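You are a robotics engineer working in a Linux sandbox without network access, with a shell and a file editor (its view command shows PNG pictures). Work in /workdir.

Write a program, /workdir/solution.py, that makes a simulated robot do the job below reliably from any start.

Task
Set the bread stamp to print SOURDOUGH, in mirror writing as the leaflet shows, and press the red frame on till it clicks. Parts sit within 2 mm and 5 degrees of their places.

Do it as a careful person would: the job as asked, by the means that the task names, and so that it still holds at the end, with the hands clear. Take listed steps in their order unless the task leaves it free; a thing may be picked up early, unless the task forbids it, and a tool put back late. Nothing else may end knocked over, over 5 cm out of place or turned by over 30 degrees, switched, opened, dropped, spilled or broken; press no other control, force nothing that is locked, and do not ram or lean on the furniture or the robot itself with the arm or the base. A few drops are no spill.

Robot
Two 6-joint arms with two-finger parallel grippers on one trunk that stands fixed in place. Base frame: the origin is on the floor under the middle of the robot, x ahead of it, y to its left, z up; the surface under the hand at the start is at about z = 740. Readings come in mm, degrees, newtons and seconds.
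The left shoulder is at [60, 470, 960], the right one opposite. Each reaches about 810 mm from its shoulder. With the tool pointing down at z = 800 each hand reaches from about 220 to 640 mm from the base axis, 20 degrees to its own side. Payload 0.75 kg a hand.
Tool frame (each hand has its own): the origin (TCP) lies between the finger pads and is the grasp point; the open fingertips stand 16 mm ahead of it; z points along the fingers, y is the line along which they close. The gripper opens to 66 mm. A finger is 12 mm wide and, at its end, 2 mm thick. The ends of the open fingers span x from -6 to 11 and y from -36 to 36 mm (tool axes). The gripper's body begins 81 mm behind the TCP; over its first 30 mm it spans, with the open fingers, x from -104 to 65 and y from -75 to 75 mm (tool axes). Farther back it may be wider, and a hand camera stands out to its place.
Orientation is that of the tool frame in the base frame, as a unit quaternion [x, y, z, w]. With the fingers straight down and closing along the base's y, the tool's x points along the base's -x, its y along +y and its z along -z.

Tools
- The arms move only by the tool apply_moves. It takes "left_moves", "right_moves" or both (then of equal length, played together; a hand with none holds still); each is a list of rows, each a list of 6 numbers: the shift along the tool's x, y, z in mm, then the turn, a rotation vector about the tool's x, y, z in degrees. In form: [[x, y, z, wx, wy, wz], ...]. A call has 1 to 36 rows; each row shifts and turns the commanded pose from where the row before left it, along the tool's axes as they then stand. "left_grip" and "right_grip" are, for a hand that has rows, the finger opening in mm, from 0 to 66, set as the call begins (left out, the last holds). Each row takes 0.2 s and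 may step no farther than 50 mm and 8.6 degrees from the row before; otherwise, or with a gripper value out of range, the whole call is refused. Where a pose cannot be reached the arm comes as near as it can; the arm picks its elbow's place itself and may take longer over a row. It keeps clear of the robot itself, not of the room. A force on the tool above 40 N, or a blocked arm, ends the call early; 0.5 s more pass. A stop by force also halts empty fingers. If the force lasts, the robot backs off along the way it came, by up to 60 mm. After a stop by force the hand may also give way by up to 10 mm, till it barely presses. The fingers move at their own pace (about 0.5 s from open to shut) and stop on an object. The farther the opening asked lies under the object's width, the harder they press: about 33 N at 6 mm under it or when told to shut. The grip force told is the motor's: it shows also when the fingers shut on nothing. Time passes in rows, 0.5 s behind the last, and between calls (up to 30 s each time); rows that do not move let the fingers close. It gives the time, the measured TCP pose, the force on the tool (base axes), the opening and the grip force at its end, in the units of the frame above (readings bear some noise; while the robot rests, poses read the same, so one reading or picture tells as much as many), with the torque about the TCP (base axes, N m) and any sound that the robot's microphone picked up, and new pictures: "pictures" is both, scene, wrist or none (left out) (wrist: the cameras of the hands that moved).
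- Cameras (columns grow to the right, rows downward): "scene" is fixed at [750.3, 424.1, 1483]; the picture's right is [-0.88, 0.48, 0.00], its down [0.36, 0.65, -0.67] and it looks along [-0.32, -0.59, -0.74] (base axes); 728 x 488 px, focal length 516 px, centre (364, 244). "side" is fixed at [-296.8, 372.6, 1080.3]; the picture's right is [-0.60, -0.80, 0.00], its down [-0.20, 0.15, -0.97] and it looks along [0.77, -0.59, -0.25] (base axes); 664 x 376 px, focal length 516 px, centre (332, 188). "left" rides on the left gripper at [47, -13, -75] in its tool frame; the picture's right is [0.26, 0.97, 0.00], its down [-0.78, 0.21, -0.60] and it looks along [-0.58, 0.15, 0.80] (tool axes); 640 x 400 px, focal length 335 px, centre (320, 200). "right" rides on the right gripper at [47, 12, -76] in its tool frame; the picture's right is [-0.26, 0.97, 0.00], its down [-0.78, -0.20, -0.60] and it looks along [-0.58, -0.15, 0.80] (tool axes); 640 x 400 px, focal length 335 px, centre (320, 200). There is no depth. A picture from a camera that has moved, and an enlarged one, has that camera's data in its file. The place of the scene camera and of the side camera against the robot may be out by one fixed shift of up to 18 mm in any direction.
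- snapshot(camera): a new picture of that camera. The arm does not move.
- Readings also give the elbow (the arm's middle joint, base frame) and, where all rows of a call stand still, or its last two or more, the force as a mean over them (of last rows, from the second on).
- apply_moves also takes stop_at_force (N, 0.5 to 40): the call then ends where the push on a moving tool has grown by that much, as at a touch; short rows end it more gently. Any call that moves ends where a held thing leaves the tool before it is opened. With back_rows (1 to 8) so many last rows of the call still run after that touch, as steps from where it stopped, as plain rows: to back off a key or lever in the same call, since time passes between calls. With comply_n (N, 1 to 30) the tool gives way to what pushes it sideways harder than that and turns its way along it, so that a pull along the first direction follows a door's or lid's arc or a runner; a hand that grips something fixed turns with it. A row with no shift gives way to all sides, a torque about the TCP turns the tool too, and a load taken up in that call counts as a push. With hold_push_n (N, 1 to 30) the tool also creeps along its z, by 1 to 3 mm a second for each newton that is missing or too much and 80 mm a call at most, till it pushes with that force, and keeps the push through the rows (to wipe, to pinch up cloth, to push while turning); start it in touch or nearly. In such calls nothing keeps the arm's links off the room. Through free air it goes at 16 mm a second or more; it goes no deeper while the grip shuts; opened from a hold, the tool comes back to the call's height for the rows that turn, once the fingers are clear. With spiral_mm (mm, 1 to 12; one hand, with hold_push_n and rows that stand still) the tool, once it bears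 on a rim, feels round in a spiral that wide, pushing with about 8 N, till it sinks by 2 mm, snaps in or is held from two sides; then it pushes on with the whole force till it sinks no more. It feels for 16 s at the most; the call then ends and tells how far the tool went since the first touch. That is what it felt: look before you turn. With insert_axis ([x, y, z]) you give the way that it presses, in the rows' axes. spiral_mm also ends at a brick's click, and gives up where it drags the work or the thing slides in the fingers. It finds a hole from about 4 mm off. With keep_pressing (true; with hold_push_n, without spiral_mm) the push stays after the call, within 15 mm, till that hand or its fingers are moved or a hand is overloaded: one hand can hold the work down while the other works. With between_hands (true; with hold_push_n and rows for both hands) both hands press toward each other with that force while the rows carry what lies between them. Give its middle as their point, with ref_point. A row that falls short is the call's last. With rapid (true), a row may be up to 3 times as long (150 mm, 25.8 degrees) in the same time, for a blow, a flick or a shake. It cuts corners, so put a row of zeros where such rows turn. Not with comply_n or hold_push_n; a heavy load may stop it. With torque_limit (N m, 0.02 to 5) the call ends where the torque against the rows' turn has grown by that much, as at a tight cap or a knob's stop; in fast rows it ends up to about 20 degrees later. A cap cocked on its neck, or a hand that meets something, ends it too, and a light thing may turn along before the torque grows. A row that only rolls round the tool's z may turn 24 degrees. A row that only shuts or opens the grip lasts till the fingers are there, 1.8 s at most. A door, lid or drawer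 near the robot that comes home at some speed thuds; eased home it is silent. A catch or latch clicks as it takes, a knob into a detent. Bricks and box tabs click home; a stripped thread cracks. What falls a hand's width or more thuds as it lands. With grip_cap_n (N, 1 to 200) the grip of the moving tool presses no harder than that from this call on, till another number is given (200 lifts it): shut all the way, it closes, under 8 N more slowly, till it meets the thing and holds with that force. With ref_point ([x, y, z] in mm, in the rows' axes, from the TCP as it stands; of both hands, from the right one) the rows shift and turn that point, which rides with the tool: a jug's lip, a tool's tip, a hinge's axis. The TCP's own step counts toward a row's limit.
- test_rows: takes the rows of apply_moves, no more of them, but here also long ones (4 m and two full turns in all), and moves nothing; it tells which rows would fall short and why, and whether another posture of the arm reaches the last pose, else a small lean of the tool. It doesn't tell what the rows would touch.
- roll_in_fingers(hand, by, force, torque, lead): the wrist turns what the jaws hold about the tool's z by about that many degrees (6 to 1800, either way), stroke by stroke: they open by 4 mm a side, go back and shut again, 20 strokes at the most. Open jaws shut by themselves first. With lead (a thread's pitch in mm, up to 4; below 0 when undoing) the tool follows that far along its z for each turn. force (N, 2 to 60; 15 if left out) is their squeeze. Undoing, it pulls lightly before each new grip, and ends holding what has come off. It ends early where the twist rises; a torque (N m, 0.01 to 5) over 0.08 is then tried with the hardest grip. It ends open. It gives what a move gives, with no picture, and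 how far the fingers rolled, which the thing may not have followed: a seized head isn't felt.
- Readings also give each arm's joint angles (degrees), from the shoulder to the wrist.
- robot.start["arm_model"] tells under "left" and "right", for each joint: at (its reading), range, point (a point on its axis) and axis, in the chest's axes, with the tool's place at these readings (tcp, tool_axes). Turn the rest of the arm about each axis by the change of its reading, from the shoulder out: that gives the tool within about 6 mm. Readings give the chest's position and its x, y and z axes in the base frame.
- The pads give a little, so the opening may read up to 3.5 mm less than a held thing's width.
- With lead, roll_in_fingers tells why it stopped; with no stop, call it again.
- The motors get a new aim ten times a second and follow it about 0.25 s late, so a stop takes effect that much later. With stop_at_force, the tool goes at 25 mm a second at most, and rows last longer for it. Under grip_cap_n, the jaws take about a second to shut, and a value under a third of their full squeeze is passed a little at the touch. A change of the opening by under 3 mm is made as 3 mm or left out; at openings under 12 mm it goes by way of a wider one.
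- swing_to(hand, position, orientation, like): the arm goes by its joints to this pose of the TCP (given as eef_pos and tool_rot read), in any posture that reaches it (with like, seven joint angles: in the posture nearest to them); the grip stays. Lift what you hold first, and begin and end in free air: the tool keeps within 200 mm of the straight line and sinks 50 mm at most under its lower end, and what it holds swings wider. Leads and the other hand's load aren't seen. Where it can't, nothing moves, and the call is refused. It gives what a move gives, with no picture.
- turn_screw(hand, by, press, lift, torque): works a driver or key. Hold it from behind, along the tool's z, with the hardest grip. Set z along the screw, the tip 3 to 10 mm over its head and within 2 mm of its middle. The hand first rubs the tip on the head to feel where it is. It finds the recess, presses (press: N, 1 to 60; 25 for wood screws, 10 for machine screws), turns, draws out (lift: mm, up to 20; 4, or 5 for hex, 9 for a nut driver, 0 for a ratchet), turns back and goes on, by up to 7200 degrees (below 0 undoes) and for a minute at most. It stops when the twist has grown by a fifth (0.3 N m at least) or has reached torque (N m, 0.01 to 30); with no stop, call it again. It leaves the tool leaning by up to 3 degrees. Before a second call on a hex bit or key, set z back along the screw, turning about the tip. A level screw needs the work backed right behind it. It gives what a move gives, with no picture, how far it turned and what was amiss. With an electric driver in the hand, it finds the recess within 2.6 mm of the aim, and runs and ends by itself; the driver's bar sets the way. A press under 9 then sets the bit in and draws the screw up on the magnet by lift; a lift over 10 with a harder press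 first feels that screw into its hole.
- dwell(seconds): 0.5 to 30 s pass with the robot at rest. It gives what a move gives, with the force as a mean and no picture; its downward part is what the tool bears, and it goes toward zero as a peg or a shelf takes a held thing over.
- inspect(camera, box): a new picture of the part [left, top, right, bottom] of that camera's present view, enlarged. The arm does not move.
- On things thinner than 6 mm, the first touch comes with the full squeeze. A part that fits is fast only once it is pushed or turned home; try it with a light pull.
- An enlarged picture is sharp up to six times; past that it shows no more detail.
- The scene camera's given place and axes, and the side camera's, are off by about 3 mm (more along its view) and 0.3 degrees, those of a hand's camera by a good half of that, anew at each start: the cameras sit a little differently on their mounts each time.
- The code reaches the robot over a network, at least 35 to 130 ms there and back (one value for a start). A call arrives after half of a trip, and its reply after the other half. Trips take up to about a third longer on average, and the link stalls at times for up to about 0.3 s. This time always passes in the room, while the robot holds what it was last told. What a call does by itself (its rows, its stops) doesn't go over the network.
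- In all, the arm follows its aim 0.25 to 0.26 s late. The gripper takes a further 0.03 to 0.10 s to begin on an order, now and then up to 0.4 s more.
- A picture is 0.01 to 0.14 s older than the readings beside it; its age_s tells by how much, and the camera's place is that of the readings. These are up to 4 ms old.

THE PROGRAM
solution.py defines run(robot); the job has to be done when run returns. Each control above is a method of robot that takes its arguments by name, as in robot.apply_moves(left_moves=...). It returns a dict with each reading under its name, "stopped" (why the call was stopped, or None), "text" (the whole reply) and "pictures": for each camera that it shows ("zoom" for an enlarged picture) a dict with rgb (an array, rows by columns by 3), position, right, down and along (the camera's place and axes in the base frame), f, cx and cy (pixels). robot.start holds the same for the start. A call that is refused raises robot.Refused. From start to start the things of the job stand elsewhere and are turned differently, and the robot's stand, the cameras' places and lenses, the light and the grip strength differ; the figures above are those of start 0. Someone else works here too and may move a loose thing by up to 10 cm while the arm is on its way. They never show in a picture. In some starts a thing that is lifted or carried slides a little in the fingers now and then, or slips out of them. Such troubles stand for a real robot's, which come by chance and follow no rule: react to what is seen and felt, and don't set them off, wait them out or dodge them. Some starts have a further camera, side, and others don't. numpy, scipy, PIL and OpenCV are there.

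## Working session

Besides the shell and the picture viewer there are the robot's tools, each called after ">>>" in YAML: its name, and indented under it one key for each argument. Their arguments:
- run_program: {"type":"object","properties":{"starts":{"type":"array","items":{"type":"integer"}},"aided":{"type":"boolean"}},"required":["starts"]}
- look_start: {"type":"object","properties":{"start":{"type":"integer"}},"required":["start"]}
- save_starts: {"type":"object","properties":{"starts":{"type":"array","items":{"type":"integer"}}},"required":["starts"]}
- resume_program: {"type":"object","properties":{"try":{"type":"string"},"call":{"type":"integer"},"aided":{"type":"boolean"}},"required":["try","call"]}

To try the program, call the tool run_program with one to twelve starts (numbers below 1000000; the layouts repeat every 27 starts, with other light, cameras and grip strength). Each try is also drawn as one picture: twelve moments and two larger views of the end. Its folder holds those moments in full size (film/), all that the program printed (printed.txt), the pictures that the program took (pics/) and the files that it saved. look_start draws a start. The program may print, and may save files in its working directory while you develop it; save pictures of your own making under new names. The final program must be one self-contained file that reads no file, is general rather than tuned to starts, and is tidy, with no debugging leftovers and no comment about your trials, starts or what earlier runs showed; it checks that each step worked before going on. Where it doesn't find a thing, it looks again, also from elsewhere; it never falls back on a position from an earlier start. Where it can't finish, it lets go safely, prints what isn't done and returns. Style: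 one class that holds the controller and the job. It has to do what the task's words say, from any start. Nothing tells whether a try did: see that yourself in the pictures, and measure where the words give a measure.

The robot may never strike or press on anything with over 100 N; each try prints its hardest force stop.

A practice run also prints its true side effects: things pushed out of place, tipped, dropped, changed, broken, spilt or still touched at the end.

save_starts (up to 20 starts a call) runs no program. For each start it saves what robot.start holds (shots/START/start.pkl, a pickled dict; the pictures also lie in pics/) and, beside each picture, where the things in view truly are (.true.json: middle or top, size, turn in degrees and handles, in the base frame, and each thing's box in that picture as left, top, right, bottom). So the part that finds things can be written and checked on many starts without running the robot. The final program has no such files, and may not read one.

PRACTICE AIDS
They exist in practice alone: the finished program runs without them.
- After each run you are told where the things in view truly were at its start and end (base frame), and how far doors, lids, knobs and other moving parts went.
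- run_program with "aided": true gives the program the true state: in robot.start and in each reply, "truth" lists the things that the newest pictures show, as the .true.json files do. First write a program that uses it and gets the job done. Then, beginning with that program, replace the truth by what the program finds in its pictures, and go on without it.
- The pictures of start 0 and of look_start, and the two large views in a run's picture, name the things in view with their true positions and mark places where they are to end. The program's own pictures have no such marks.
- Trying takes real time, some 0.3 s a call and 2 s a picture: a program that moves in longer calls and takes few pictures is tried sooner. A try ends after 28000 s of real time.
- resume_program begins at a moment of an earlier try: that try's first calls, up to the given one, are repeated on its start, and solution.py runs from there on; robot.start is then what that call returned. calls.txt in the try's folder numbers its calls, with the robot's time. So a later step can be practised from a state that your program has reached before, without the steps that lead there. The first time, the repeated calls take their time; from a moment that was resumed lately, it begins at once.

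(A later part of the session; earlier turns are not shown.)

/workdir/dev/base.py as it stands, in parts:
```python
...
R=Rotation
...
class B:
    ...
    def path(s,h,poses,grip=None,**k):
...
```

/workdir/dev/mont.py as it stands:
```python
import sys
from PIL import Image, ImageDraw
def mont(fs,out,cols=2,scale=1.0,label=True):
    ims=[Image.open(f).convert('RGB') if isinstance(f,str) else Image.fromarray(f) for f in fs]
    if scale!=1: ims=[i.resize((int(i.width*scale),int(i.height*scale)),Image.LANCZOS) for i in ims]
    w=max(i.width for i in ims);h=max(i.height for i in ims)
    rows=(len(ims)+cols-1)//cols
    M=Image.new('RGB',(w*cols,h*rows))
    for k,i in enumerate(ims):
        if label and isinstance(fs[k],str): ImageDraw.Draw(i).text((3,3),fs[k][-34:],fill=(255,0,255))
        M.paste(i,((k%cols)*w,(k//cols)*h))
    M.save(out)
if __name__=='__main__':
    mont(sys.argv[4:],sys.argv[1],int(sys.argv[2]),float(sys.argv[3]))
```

>>> run_program:
  starts: [3]
  aided: true

```text
start 3: the program ran to its end; ended at 77 s after 63 calls; force stops 0; side effects: none; picture: runs/009_start3/film.png
truly, at the start (base frame, mm): bread stamp block middle [508.0, -173.0, 758.0], turned -79.0 degrees; letter s block middle [361.0, -274.0, 753.0], turned -150.0 degrees; letter o block middle [407.0, 60.0, 753.0], turned -149.0 degrees; letter u block middle [321.0, -174.0, 753.0], turned -25.0 degrees; letter r block middle [370.0, -87.0, 753.0], turned -77.0 degrees; letter d block middle [553.0, -443.0, 753.0], turned -24.0 degrees; letter o block middle [532.0, 16.0, 753.0], turned 37.0 degrees; letter u block middle [458.0, 81.0, 753.0], turned -136.0 degrees; letter g block middle [375.0, -323.0, 753.0], turned -141.0 degrees; letter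 h block middle [428.0, -151.0, 753.0], turned -65.0 degrees; stamp frame middle [619.0, -63.0, 745.0], turned -96.0 degrees; letter e block middle [532.0, -335.0, 753.0], turned -98.0 degrees; letter y block middle [377.0, -155.0, 753.0], turned -85.0 degrees; thermometer middle [412.0, 205.0, 748.0], turned -82.0 degrees; green mailer right inner wall middle [452.0, 303.0, 741.0], turned to 0.0 degrees (shut 90.0, open 0.0); green mailer right front ear middle [370.0, 376.0, 741.0], turned to -0.0 degrees (shut 90.0, open 0.0)
truly, at the end (base frame, mm): bread stamp block middle [508.0, -173.0, 758.0], turned -79.0 degrees; letter s block middle [361.0, -274.0, 753.0], turned -150.0 degrees; letter o block middle [407.0, 60.0, 753.0], turned -149.0 degrees; letter u block middle [321.0, -174.0, 753.0], turned -25.0 degrees; letter r block middle [370.0, -87.0, 753.0], turned -77.0 degrees; letter d block middle [553.0, -443.0, 753.0], turned -24.0 degrees; letter o block middle [532.0, 16.0, 753.0], turned 37.0 degrees; letter u block middle [458.0, 81.0, 753.0], turned -136.0 degrees; letter g block middle [365.0, -398.0, 753.0], turned -142.0 degrees; letter h block middle [428.0, -151.0, 753.0], turned -65.0 degrees; stamp frame middle [619.0, -63.0, 745.0], turned -96.0 degrees; letter e block middle [532.0, -335.0, 753.0], turned -98.0 degrees; letter y block middle [377.0, -155.0, 753.0], turned -85.0 degrees; green mailer right front ear middle [370.0, 376.0, 741.0], turned to -0.0 degrees (shut 90.0, open 0.0); thermometer middle [412.0, 205.0, 748.0], turned -82.0 degrees; green mailer right inner wall middle [452.0, 303.0, 741.0], turned to 0.0 degrees (shut 90.0, open 0.0)
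truly, parts that move: green mailer right inner wall turns from 90 (shut) to 0 (open) degrees: 0 at the start, 0 to 0 on the way, 0 at the end; green mailer right front ear turns from 90 (shut) to 0 (open) degrees: -0 at the start, -0 to -0 on the way, -0 at the end; green mailer right outer wall turns from 90 (shut) to 0 (open) degrees: -0 at the start, -0 to -0 on the way, -0 at the end
go [ 250  300 1016] err [-0.2 -2.6  0.6] [-0.34  0.23  0.11] None [4.3, -5.6, 2.1] [-0.14  0.25 -0.33 -0.41  0.02 -0.19]
s [322.16 145.63] [332.24 155.36]
s [323.75  98.98] [323.44 100.59]
u [320.23 130.43] [463.07  53.48]
u [328.5  97.3] [325.7   97.91]
d [332.31 141.  ] [339.21 142.32]
d [318.27 116.29] [320.13 119.03]
g [335.49 321.13] [343.89 318.43]
g [120.54  59.23] [127.78  62.97]
h [317.04 140.31] [206.47  71.38]
h [328.93 100.4 ] [328.1  102.81]
r [318.81 126.32] [325.77 139.22]
r [330.88  98.19] [329.92 101.11]
y [325.52 133.28] [301.08  23.71]
y [331.3   97.01] [331.1  102.15]
e [332.16 140.7 ] [335.2  146.57]
e [320.78 115.15] [320.55 116.08]
go [ 400 -300  900] err [ 2.6 -2.1  0.5] [-0.11  0.11  0.57] None [7.8, 3.4, -1.9] [-0.43  0.28 -0.51 -0.06  0.38 -0.97]
66 66.0
45 45.0
30 30.0
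18 17.9
0 0.0
```

```bash
cd /workdir/runs/009_start3; python3 /workdir/dev/mont.py /tmp/a.png 4 0.75 [sudghrye][01].png; python3 /workdir/dev/mont.py /tmp/b.png 3 0.9 w*.png side.png
```

```text
(no output)
```

View /tmp/a.png

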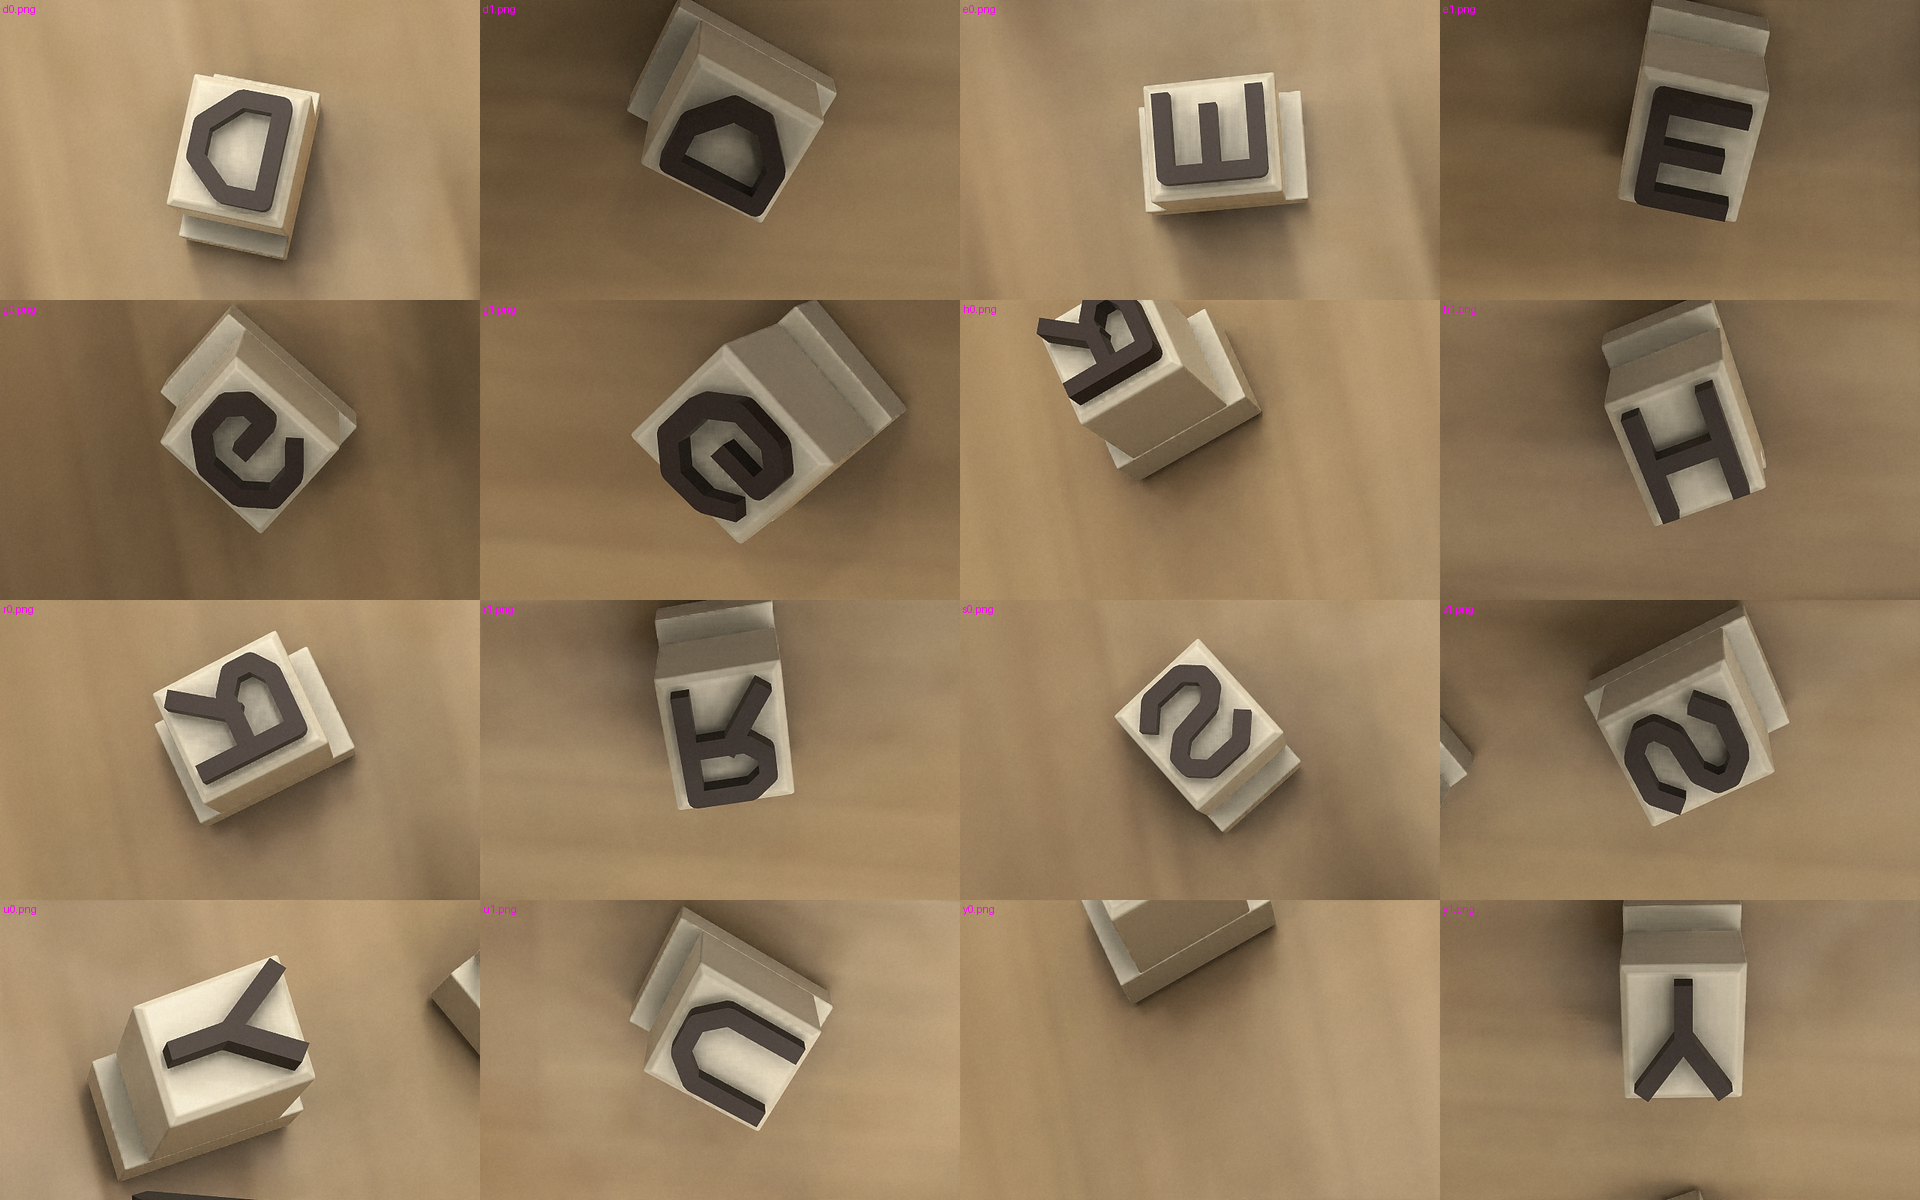

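View /tmp/b.png

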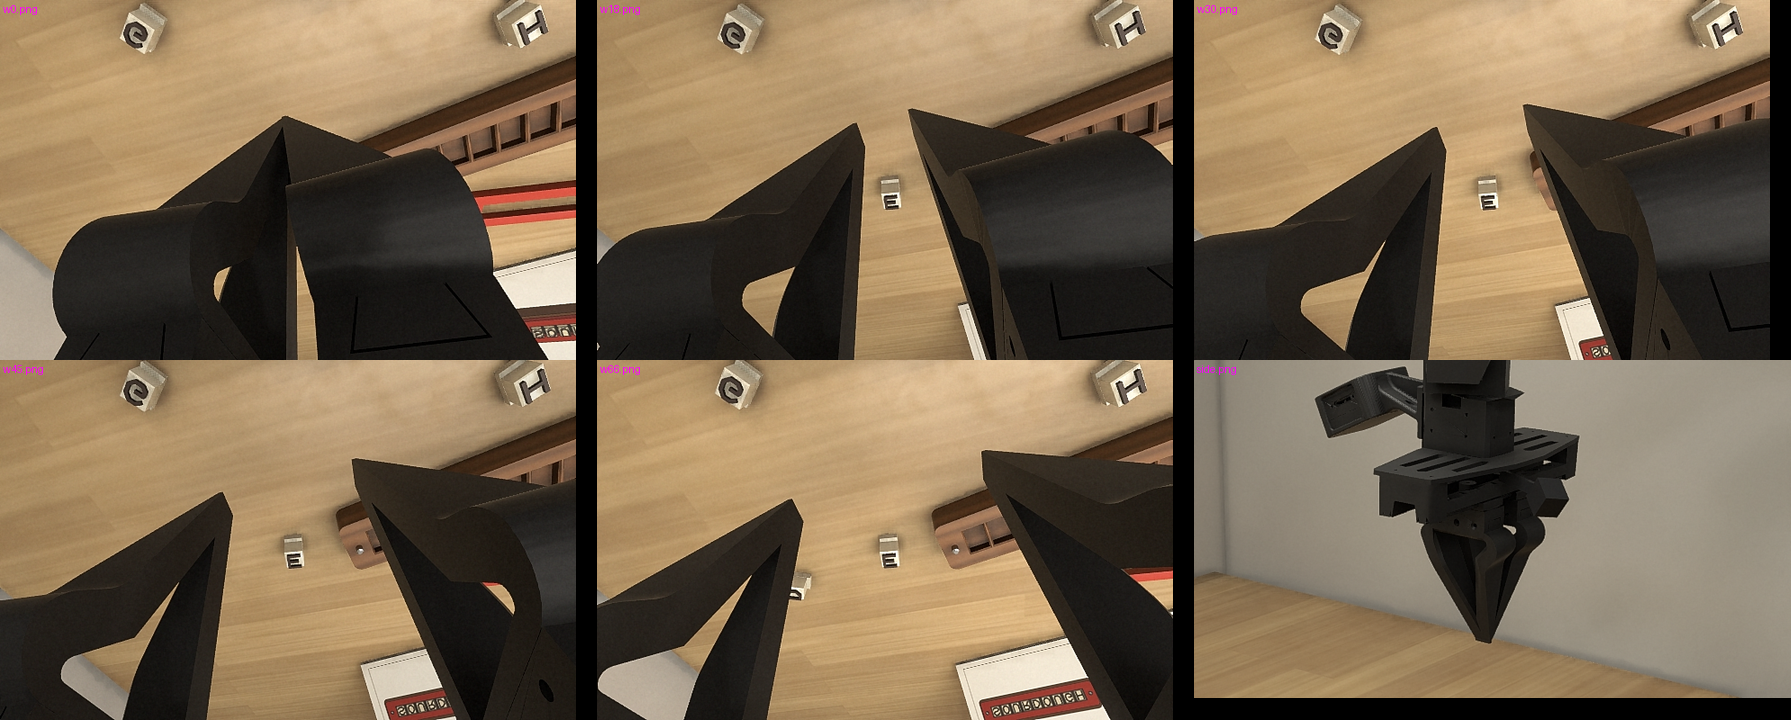

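```bash
cd /workdir; cat > dev/gridv.py <<'E'
import sys,cv2,numpy as np
def gv(f,box,k,step=20):
    im=cv2.imread(f); x0,y0,x1,y1=box
    c=cv2.resize(im[y0:y1,x0:x1],None,fx=k,fy=k,interpolation=cv2.INTER_CUBIC)
    c=np.clip(255*(c/255.)**0.75,0,255).astype(np.uint8)
    for x in range((x0//step+1)*step,x1,step):
        for y in range((y0//step+1)*step,y1,step): cv2.drawMarker(c,(int((x-x0)*k),int((y-y0)*k)),(255,80,0),0,5,1)
        cv2.putText(c,str(x),(int((x-x0)*k)-12,10),0,.35,(0,0,255))
    for y in range((y0//step+1)*step,y1,step): cv2.putText(c,str(y),(0,int((y-y0)*k)+4),0,.35,(0,0,255))
    return c
E
python3 - <<'E'
import sys; sys.path.insert(0,'dev')
from gridv import *
d='runs/009_start3/'
cv2.imwrite('/tmp/a.png',np.hstack([gv(d+'u0.png',(100,50,440,390),2.6),gv(d+'r0.png',(180,0,520,340),2.6)]))
E
```

```text
(no output)
```

View /tmp/a.png

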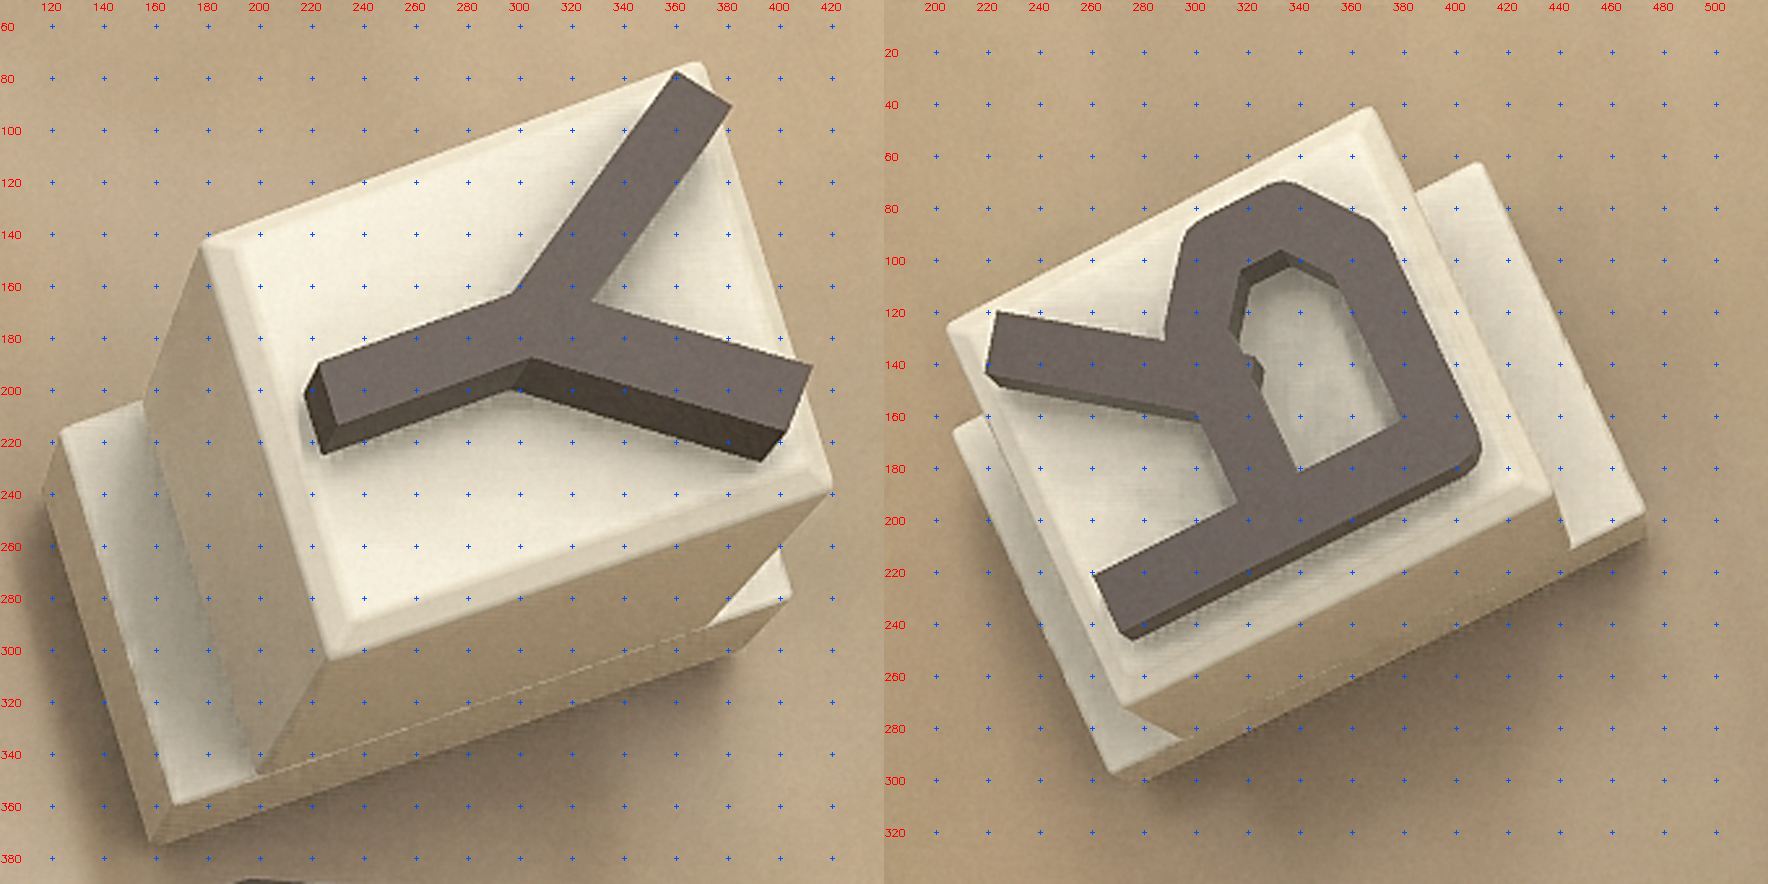

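```bash
cd /workdir; cat > dev/ba1.py <<'E'
import pickle,numpy as np
from scipy.optimize import least_squares
from scipy.spatial.transform import Rotation as R
np.set_printoptions(precision=2,suppress=True,linewidth=200)
d='runs/009_start3/'
def proj(p,X):
    d=np.asarray(X,float)-p['position']; z=d@p['along']
    return np.stack([p['cx']+p['f']*(d@p['right'])/z,p['cy']+p['f']*(d@p['down'])/z],-1)
U=[('s',-1,-1,201,243),('s',-1,1,702,62),('s',1,1,833,485),('s',1,-1,328,660),('f',-1,-1,61,430),('f',1,-1,173,806),('f',1,1,793,593),('b',1,-1,257,773),('b',1,1,709,626),('0',1,-1,152,848),('0',1,1,733,652),('0',-1,-1,42,495),('gt',1,-1,337,427),('gb',1,-1,323,455),('gt',-1,-1,319,363),('t',1,-1,349,622),('t',-1,-1,232,252)]
Rr=[('s',-1,-1,946,325),('s',-1,1,1371,106),('s',1,1,1554,492),('s',1,-1,1124,707),('f',-1,-1,952,430),('f',-1,1,1480,161),('f',1,1,1646,511),('f',1,-1,1111,772),('b',1,1,1571,549),('b',1,-1,1180,738),('0',1,1,1646,537),('0',1,-1,1135,787)]
obs=[(pickle.load(open(d+'u0.pkl','rb'))[0],[(k,a,b,100+x/2.6,50+y/2.6) for k,a,b,x,y in U],[377,-155,740,-85]),(pickle.load(open(d+'r0.pkl','rb'))[0],[(k,a,b,180+(x-884)/2.6,y/2.6) for k,a,b,x,y in Rr],[370,-87,740,-77])]
def res(x):
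    fy,by,hf,hs,gw,gy,gt,gb,bev=x[:9]; out=[]
    for i,(p,O,t) in enumerate(obs):
        e=x[9+6*i:15+6*i]; Rm=R.from_rotvec(e[3:],degrees=True).as_matrix()@R.from_euler('z',t[3],degrees=True).as_matrix()
        for k,a,b,u,v in O:
            X={'s':[8.5*a,by*b,hs],'f':[8.5*a,fy*b,hf],'b':[8.5*a,by*b,hf],'0':[8.5*a,fy*b,0],'gt':[gw*a,gy*b,gt],'gb':[gw*a,gy*b,gb],'t':[(8.5-bev)*a,(by-bev)*b,gb]}[k]
            out+=list(proj(p,Rm@X+t[:3]+e[:3])-[u,v])
    return np.array(out)
r=least_squares(res,np.r_[13,10,7,23,1.2,8,27,24,1,np.zeros(12)]); print(r.x[:9],r.x[9:],np.abs(r.fun).max(),r.fun.std())
E
python3 dev/ba1.py
python3 - <<'E'
import sys; sys.path.insert(0,'dev')
from gridv import *
d='runs/005_start0/'
cv2.imwrite('/tmp/a.png',np.vstack([np.hstack([gv(d+'b1.png',(30,0,560,400),1.7),gv(d+'c1.png',(280,100,640,400),1.7*4/3)[:680]]),gv(d+'b0.png',(0,0,440,390),1717/440)[:,:1717]]))
E
```

```text
[13.09  9.56  7.55 23.13  1.21  7.78 26.91 23.77  0.93] [ 4.05  1.17 -3.    0.77 -0.5   0.1   1.66  0.32 -3.16  0.61  0.24  0.47] 1.241568433217708 0.5657877600714618
```

View /tmp/a.png

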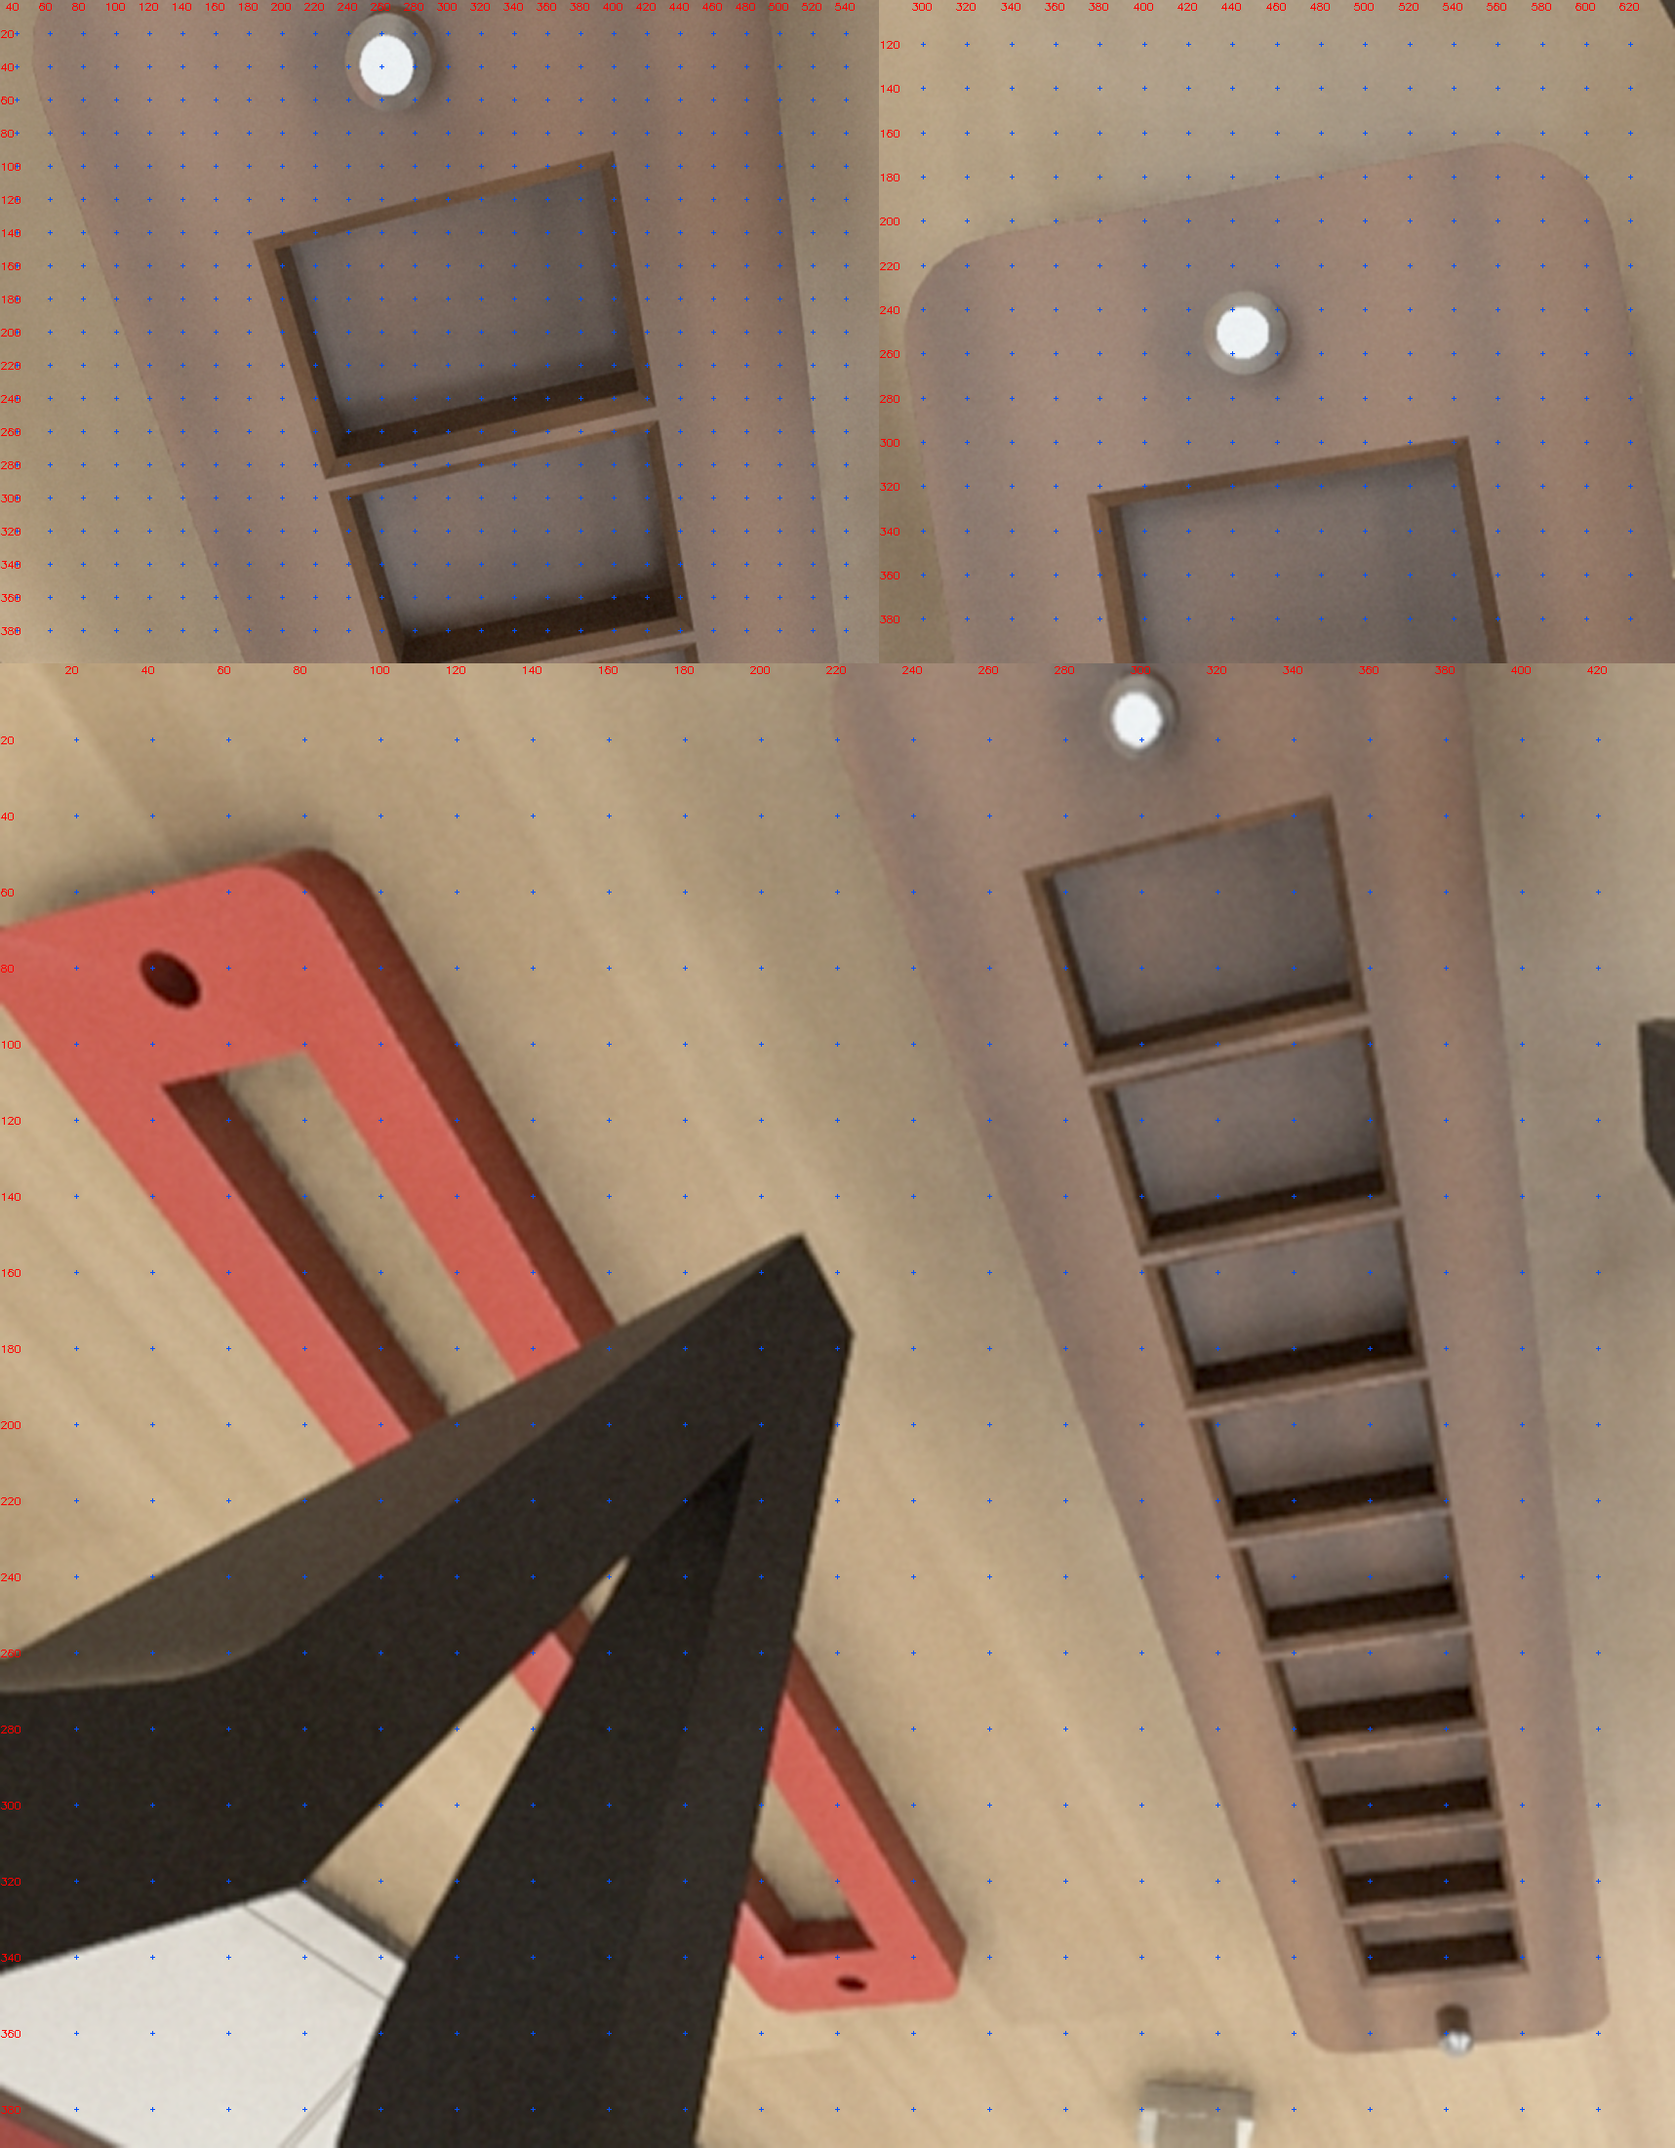

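```bash
cd /workdir; cat > dev/ba2.py <<'E'
import pickle,numpy as np
from scipy.optimize import least_squares
from scipy.spatial.transform import Rotation as R
np.set_printoptions(precision=2,suppress=True,linewidth=200)
d='runs/005_start0/'
def proj(p,X):
    d=np.asarray(X,float)-p['position']; z=d@p['along']
    return np.stack([p['cx']+p['f']*(d@p['right'])/z,p['cy']+p['f']*(d@p['down'])/z],-1)
k0=1703/1717
B0=[('o',4,1,1,1042,885),('o',4,1,-1,1353,809),('o',4,-1,1,1106,1092),('o',4,-1,-1,1390,1028),('o',3,1,1,1109,1104),('o',3,1,-1,1393,1042),('o',3,-1,1,1161,1276),('o',3,-1,-1,1423,1225),('o',-4,-1,1,1385,2018),('o',-4,-1,-1,1553,2003),('o',0,1,1,1248,1571),('o',0,1,-1,1476,1535),('p',0,1,0,1155,732),('p',0,-1,0,1481,2075)]
B1=[('o',4,1,1,258,245),('o',4,1,-1,624,153),('o',4,-1,1,331,486),('o',4,-1,-1,668,412),('i',4,1,1,279,253),('i',4,-1,1,341,466),('i',4,-1,-1,650,396),('i',4,1,-1,614,170),('f',4,-1,1,347,440),('f',4,-1,-1,646,374),('o',3,1,1,334,500),('o',3,1,-1,670,427),('o',3,-1,-1,705,642),('p',0,1,0,393,67)]
f0=lambda x,y:(x/k0/3.902,(y/k0-680)/3.902)
f1=lambda x,y:(30+x/k0/1.7,y/k0/1.7)
P0=pickle.load(open(d+'b0.pkl','rb'))[0];P1=pickle.load(open(d+'b1.pkl','rb'))[0]
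obs=[(P0,[o[:4]+f0(*o[4:]) for o in B0]),(P1,[o[:4]+f1(*o[4:]) for o in B1])]
def T(e): return R.from_rotvec(e[3:],degrees=True).as_matrix()@R.from_euler('z',-93,degrees=True).as_matrix(),np.array([479,-119,770])+e[:3]
def res(x):
    ox,oy,ch,cz,dep,px,pz=x[:7]; Rm,t=T(x[7:]); out=[]
    for p,O in obs:
        for k,n,a,b,u,v in O:
            X={'o':[20*n+ox*a,oy*b,0],'i':[20*n+(ox-ch)*a,(oy-ch)*b,-cz],'f':[20*n+(ox-ch)*a,(oy-ch)*b,-dep],'p':[px*a,0,pz]}[k]
            out+=list(proj(p,Rm@X+t)-[u,v])
    return np.array(out)
r=least_squares(res,np.r_[9.5,14,1,1,7,100,6,np.zeros(6)]); print(r.x[:7],r.x[7:],np.abs(r.fun).max(),r.fun.std())
Rm,t=T(r.x[7:])
def back(p,uv,z):
    ray=Rm.T@(p['along']+p['right']*(uv[0]-p['cx'])/p['f']+p['down']*(uv[1]-p['cy'])/p['f']); o=Rm.T@(p['position']-t)
    return o+ray*(z-o[2])/ray[2]
for uv in [(918,960),(1300,1978),(1510,850),(1630,1995),(1400,2086),(1580,2075)]: print(back(P0,f0(*uv),0))
for uv in [(365,67),(421,67)]: print('pin top',back(P1,f1(*uv),r.x[6]))
for uv in [(351,65),(437,65)]: print('pin sh',back(P1,f1(*uv),r.x[6]-1))
for z in (-18,-20,-22):
  print('frame z',z)
  for n,uv in dict(h1=(172,995),h2=(866,2017),w1=(164,1102),w2=(313,1068),w3=(799,1988),w4=(891,1980),e1=(20,938),e2=(230,883),s1=(10,1030),s2=(340,1460),s3=(350,950),s4=(580,1350),e3=(830,2044),e4=(940,2034),ha=(143,984),hb=(203,1006)).items(): print(n,back(P0,f0(*uv),z)[:2],end='; ')
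E
python3 dev/ba2.py
```

```text
[ 9.4  13.73  1.07  1.16  6.96 98.97  6.35] [-4.32 -6.05  9.03  1.33  1.65  1.17] 1.4290238564940978 0.5119631722170422
[85.94 26.27  0.  ]
[-76.17  25.06   0.  ]
[ 83.36 -25.8    0.  ]
[-89.87 -25.75   0.  ]
[-111.53   14.62    0.  ]
[-112.9   -16.09    0.  ]
pin top [99.38  1.86  6.35]
pin top [98.55 -1.71  6.35]
pin sh [99.6   2.87  5.35]
pin sh [98.32 -2.67  5.35]
frame z -18
h1 [ 96.44 111.93]; h2 [-103.26  116.68]; w1 [ 86.43 121.32]; w2 [ 86.12 102.02]; w3 [-91.58 125.51]; w4 [-92.11 106.86]; e1 [105.08 123.68]; e2 [104.76  98.02]; s1 [ 97.18 132.36]; s2 [ 37.92 133.48]; s3 [96.25 90.03]; s4 [46.87 91.89]; e3 [-111.27  127.83]; e4 [-111.5   104.46]; ha [ 98.13 114.2 ]; hb [ 94.69 109.43]; frame z -20
h1 [ 96.24 113.78]; h2 [-106.41  118.59]; w1 [ 86.07 123.3 ]; w2 [ 85.76 103.72]; w3 [-94.56 127.56]; w4 [-95.09 108.63]; e1 [105.   125.69]; e2 [104.68  99.66]; s1 [ 96.98 134.51]; s2 [ 36.86 135.64]; s3 [96.04 91.55]; s4 [45.93 93.44]; e3 [-114.54  129.9 ]; e4 [-114.77  106.19]; ha [ 97.95 116.08]; hb [ 94.46 111.24]; frame z -22
h1 [ 96.03 115.62]; h2 [-109.56  120.51]; w1 [ 85.72 125.28]; w2 [ 85.41 105.42]; w3 [-97.53 129.6 ]; w4 [-98.07 110.4 ]; e1 [104.92 127.71]; e2 [104.6 101.3]; s1 [ 96.79 136.65]; s2 [ 35.79 137.8 ]; s3 [95.83 93.07]; s4 [45.   94.99]; e3 [-117.8   131.98]; e4 [-118.04  107.93]; ha [ 97.77 117.96]; hb [ 94.23 113.04]; 
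```

```bash
cd /workdir; python3 - <<'E'
import sys; sys.path.insert(0,'dev')
from gridv import *
d='runs/009_start3/'
def g(f):
    c=gv(d+f,(0,80,640,400),1.5,40); return np.clip(255*(c/255.)**0.7,0,255).astype(np.uint8)
cv2.imwrite('/tmp/a.png',np.vstack([np.hstack([g('w0.png'),g('w18.png')]),np.hstack([g('w45.png'),g('w66.png')])]))
E
```

```text
(no output)
```

View /tmp/a.png

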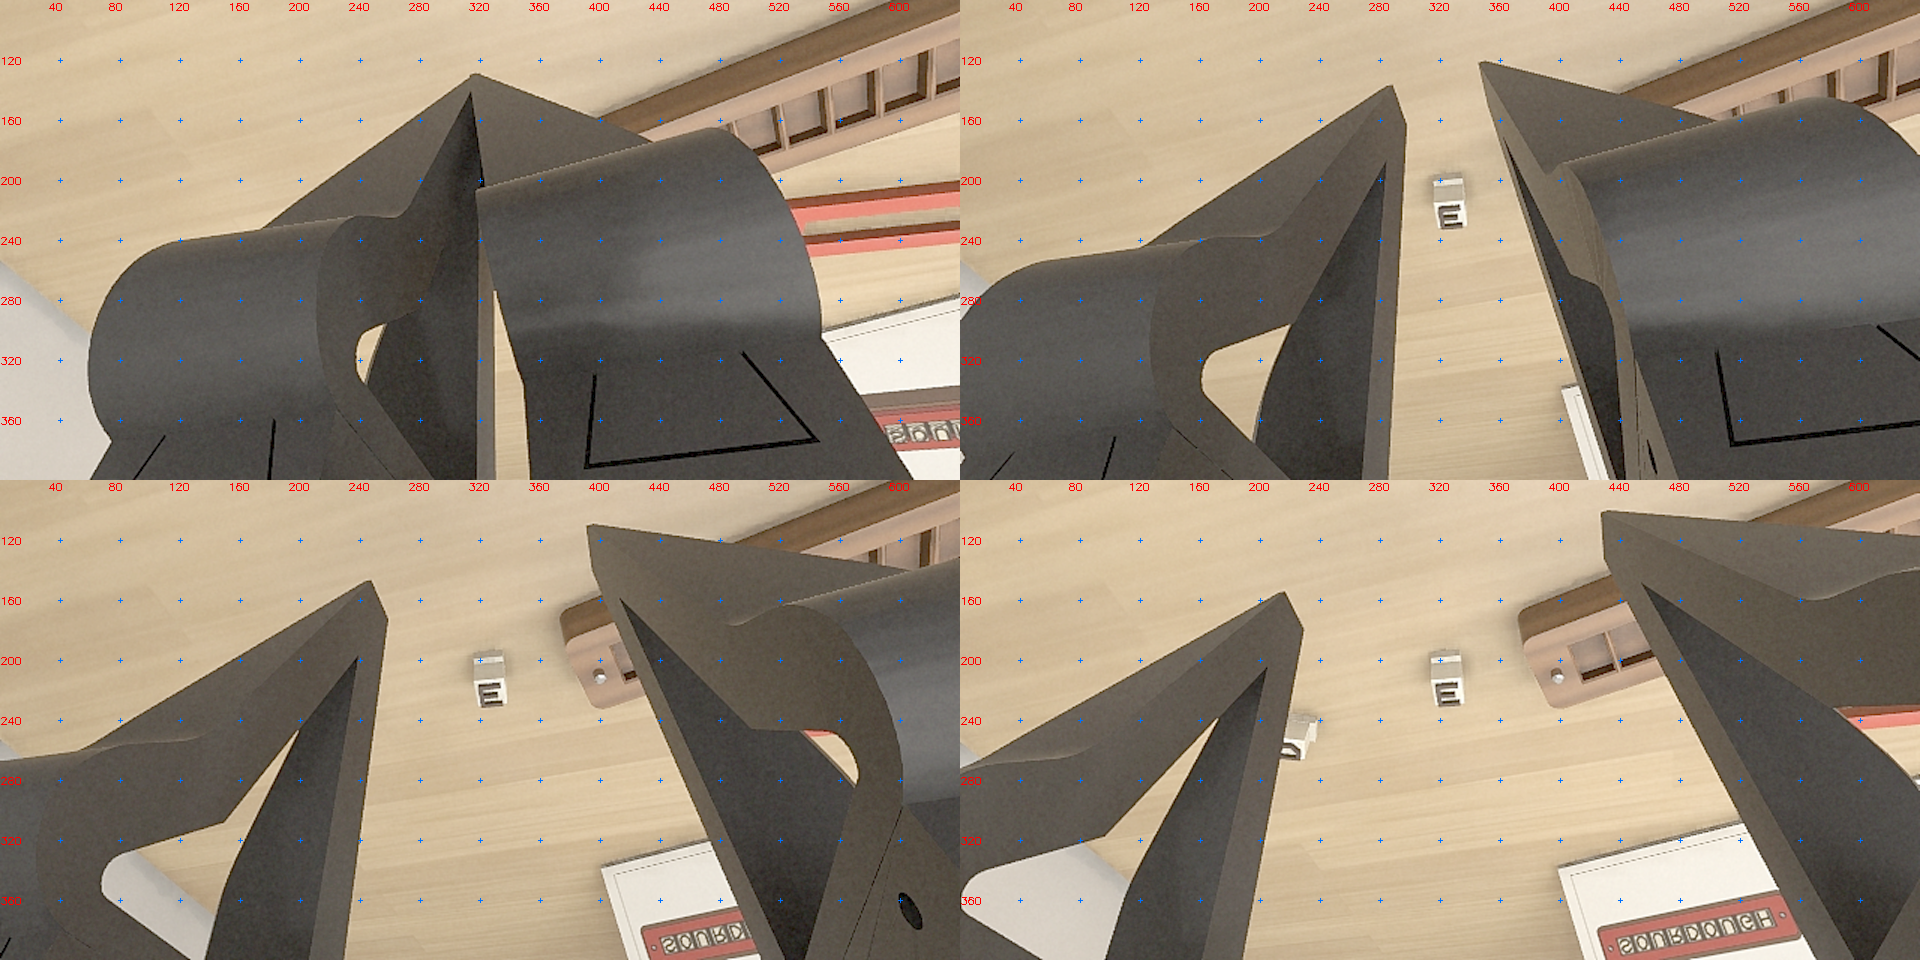

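```bash
cd /workdir; cat > dev/fing.py <<'E'
import pickle,numpy as np
from scipy.spatial.transform import Rotation as R
np.set_printoptions(precision=1,suppress=True,linewidth=200)
d='runs/009_start3/'
def cam(w):
    p,s=pickle.load(open(d+f'w{w}.pkl','rb')); Rm=R.from_quat(s['right_tool_rot']).as_matrix()
    return Rm.T@(p['position']-s['right_eef_pos']),Rm.T@p['right'],Rm.T@p['down'],Rm.T@p['along']
off={0:(0,0),18:(960,0),45:(0,480),66:(960,480)}
def ray(w,X,Y):
    o,r,dn,a=cam(w); u=(X-off[w][0])/1.5; v=80+(Y-off[w][1])/1.5
    dd=a+r*(u-320)/334.9+dn*(v-200)/334.9; return o,dd/np.linalg.norm(dd)
def tri(obs):
    A=np.zeros((3,3));b=np.zeros(3)
    for w,side,X,Y in obs:
        o,dd=ray(w,X,Y); o=o*[1,side,1]-[0,w/2,0]; dd=dd*[1,side,1]; M=np.eye(3)-np.outer(dd,dd); A+=M;b+=M@o
    return np.linalg.solve(A,b)
def pl(w,side,X,Y,y=0):
    o,dd=ray(w,X,Y); return (o+dd*(side*(w/2+y)-o[1])/dd[1])*[1,side,1]-[0,w/2,0]
print('tip+',tri([(66,-1,1283,592),(45,-1,371,580),(18,-1,1392,85),(66,1,1602,513),(45,1,587,526),(18,1,1478,63)]))
print('tip-',tri([(66,-1,1303,628),(45,-1,388,620),(18,-1,1406,123),(66,1,1604,558),(45,1,592,570)]))
print('kink',tri([(66,-1,1090,745),(45,-1,195,738),(18,-1,1275,235),(66,1,1815,600),(45,1,733,625)]))
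print('back edge',pl(66,-1,1243,960),pl(45,-1,344,960),pl(18,-1,1388,480),pl(66,1,1822,960),pl(45,1,765,960))
print('bulge inner',tri([(0,-1,357,215),(18,-1,1205,238),(0,1,477,189),(18,1,1562,165),(45,1,788,603)]))
print('bulge outer',tri([(0,-1,175,242),(18,-1,1045,262),(0,1,710,127),(18,1,1825,97)]))
print('bulge side',tri([(0,-1,88,370),(0,1,820,300)]),tri([(0,-1,111,440),(0,1,821,337)]))
for w,s,X,Y in [(0,-1,260,230),(18,-1,1140,247),(45,-1,78,750),(66,-1,960,768),(0,1,655,145),(18,1,1718,122),(45,1,905,570),(66,1,1920,535)]:
    o,dd=ray(w,X,Y); print('outer edge at z=-30',(o+dd*(-30-o[2])/dd[2])*[1,s,1]-[0,w/2,0],(o+dd*(-40-o[2])/dd[2])*[1,s,1]-[0,w/2,0])
E
python3 dev/fing.py
```

```text
tip+ [ 5.8  0.  17.3]
tip- [-4.1  0.  17.8]
kink [ 15.4   6.8 -35. ]
back edge [-17.7   0.  -45.5] [-15.2   0.  -47.6] [ -9.7   0.  -51.2] [ -8.7   0.  -56.2] [  2.4   0.  -59.5]
bulge inner [ 23.8   5.8 -44.7]
bulge outer [ 22.9  25.  -41.9]
bulge side [ 22.   24.4 -56.3] [ 16.9  25.4 -57.2]
outer edge at z=-30 [ 13.8  25.1 -30. ] [ 21.1  17.1 -40. ]
outer edge at z=-30 [ 13.4  27.5 -30. ] [ 20.7  16.9 -40. ]
outer edge at z=-30 [ 13.3  29.7 -30. ] [ 20.6  15.8 -40. ]
outer edge at z=-30 [ 13.   31.7 -30. ] [ 20.4  15.1 -40. ]
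outer edge at z=-30 [ 14.   22.8 -30. ] [ 21.2  20.4 -40. ]
outer edge at z=-30 [ 13.8  24.6 -30. ] [ 21.1  20.  -40. ]
outer edge at z=-30 [ 13.9  25.4 -30. ] [ 21.1  17.8 -40. ]
outer edge at z=-30 [ 16.5  19.4 -30. ] [ 23.1  10.7 -40. ]
```

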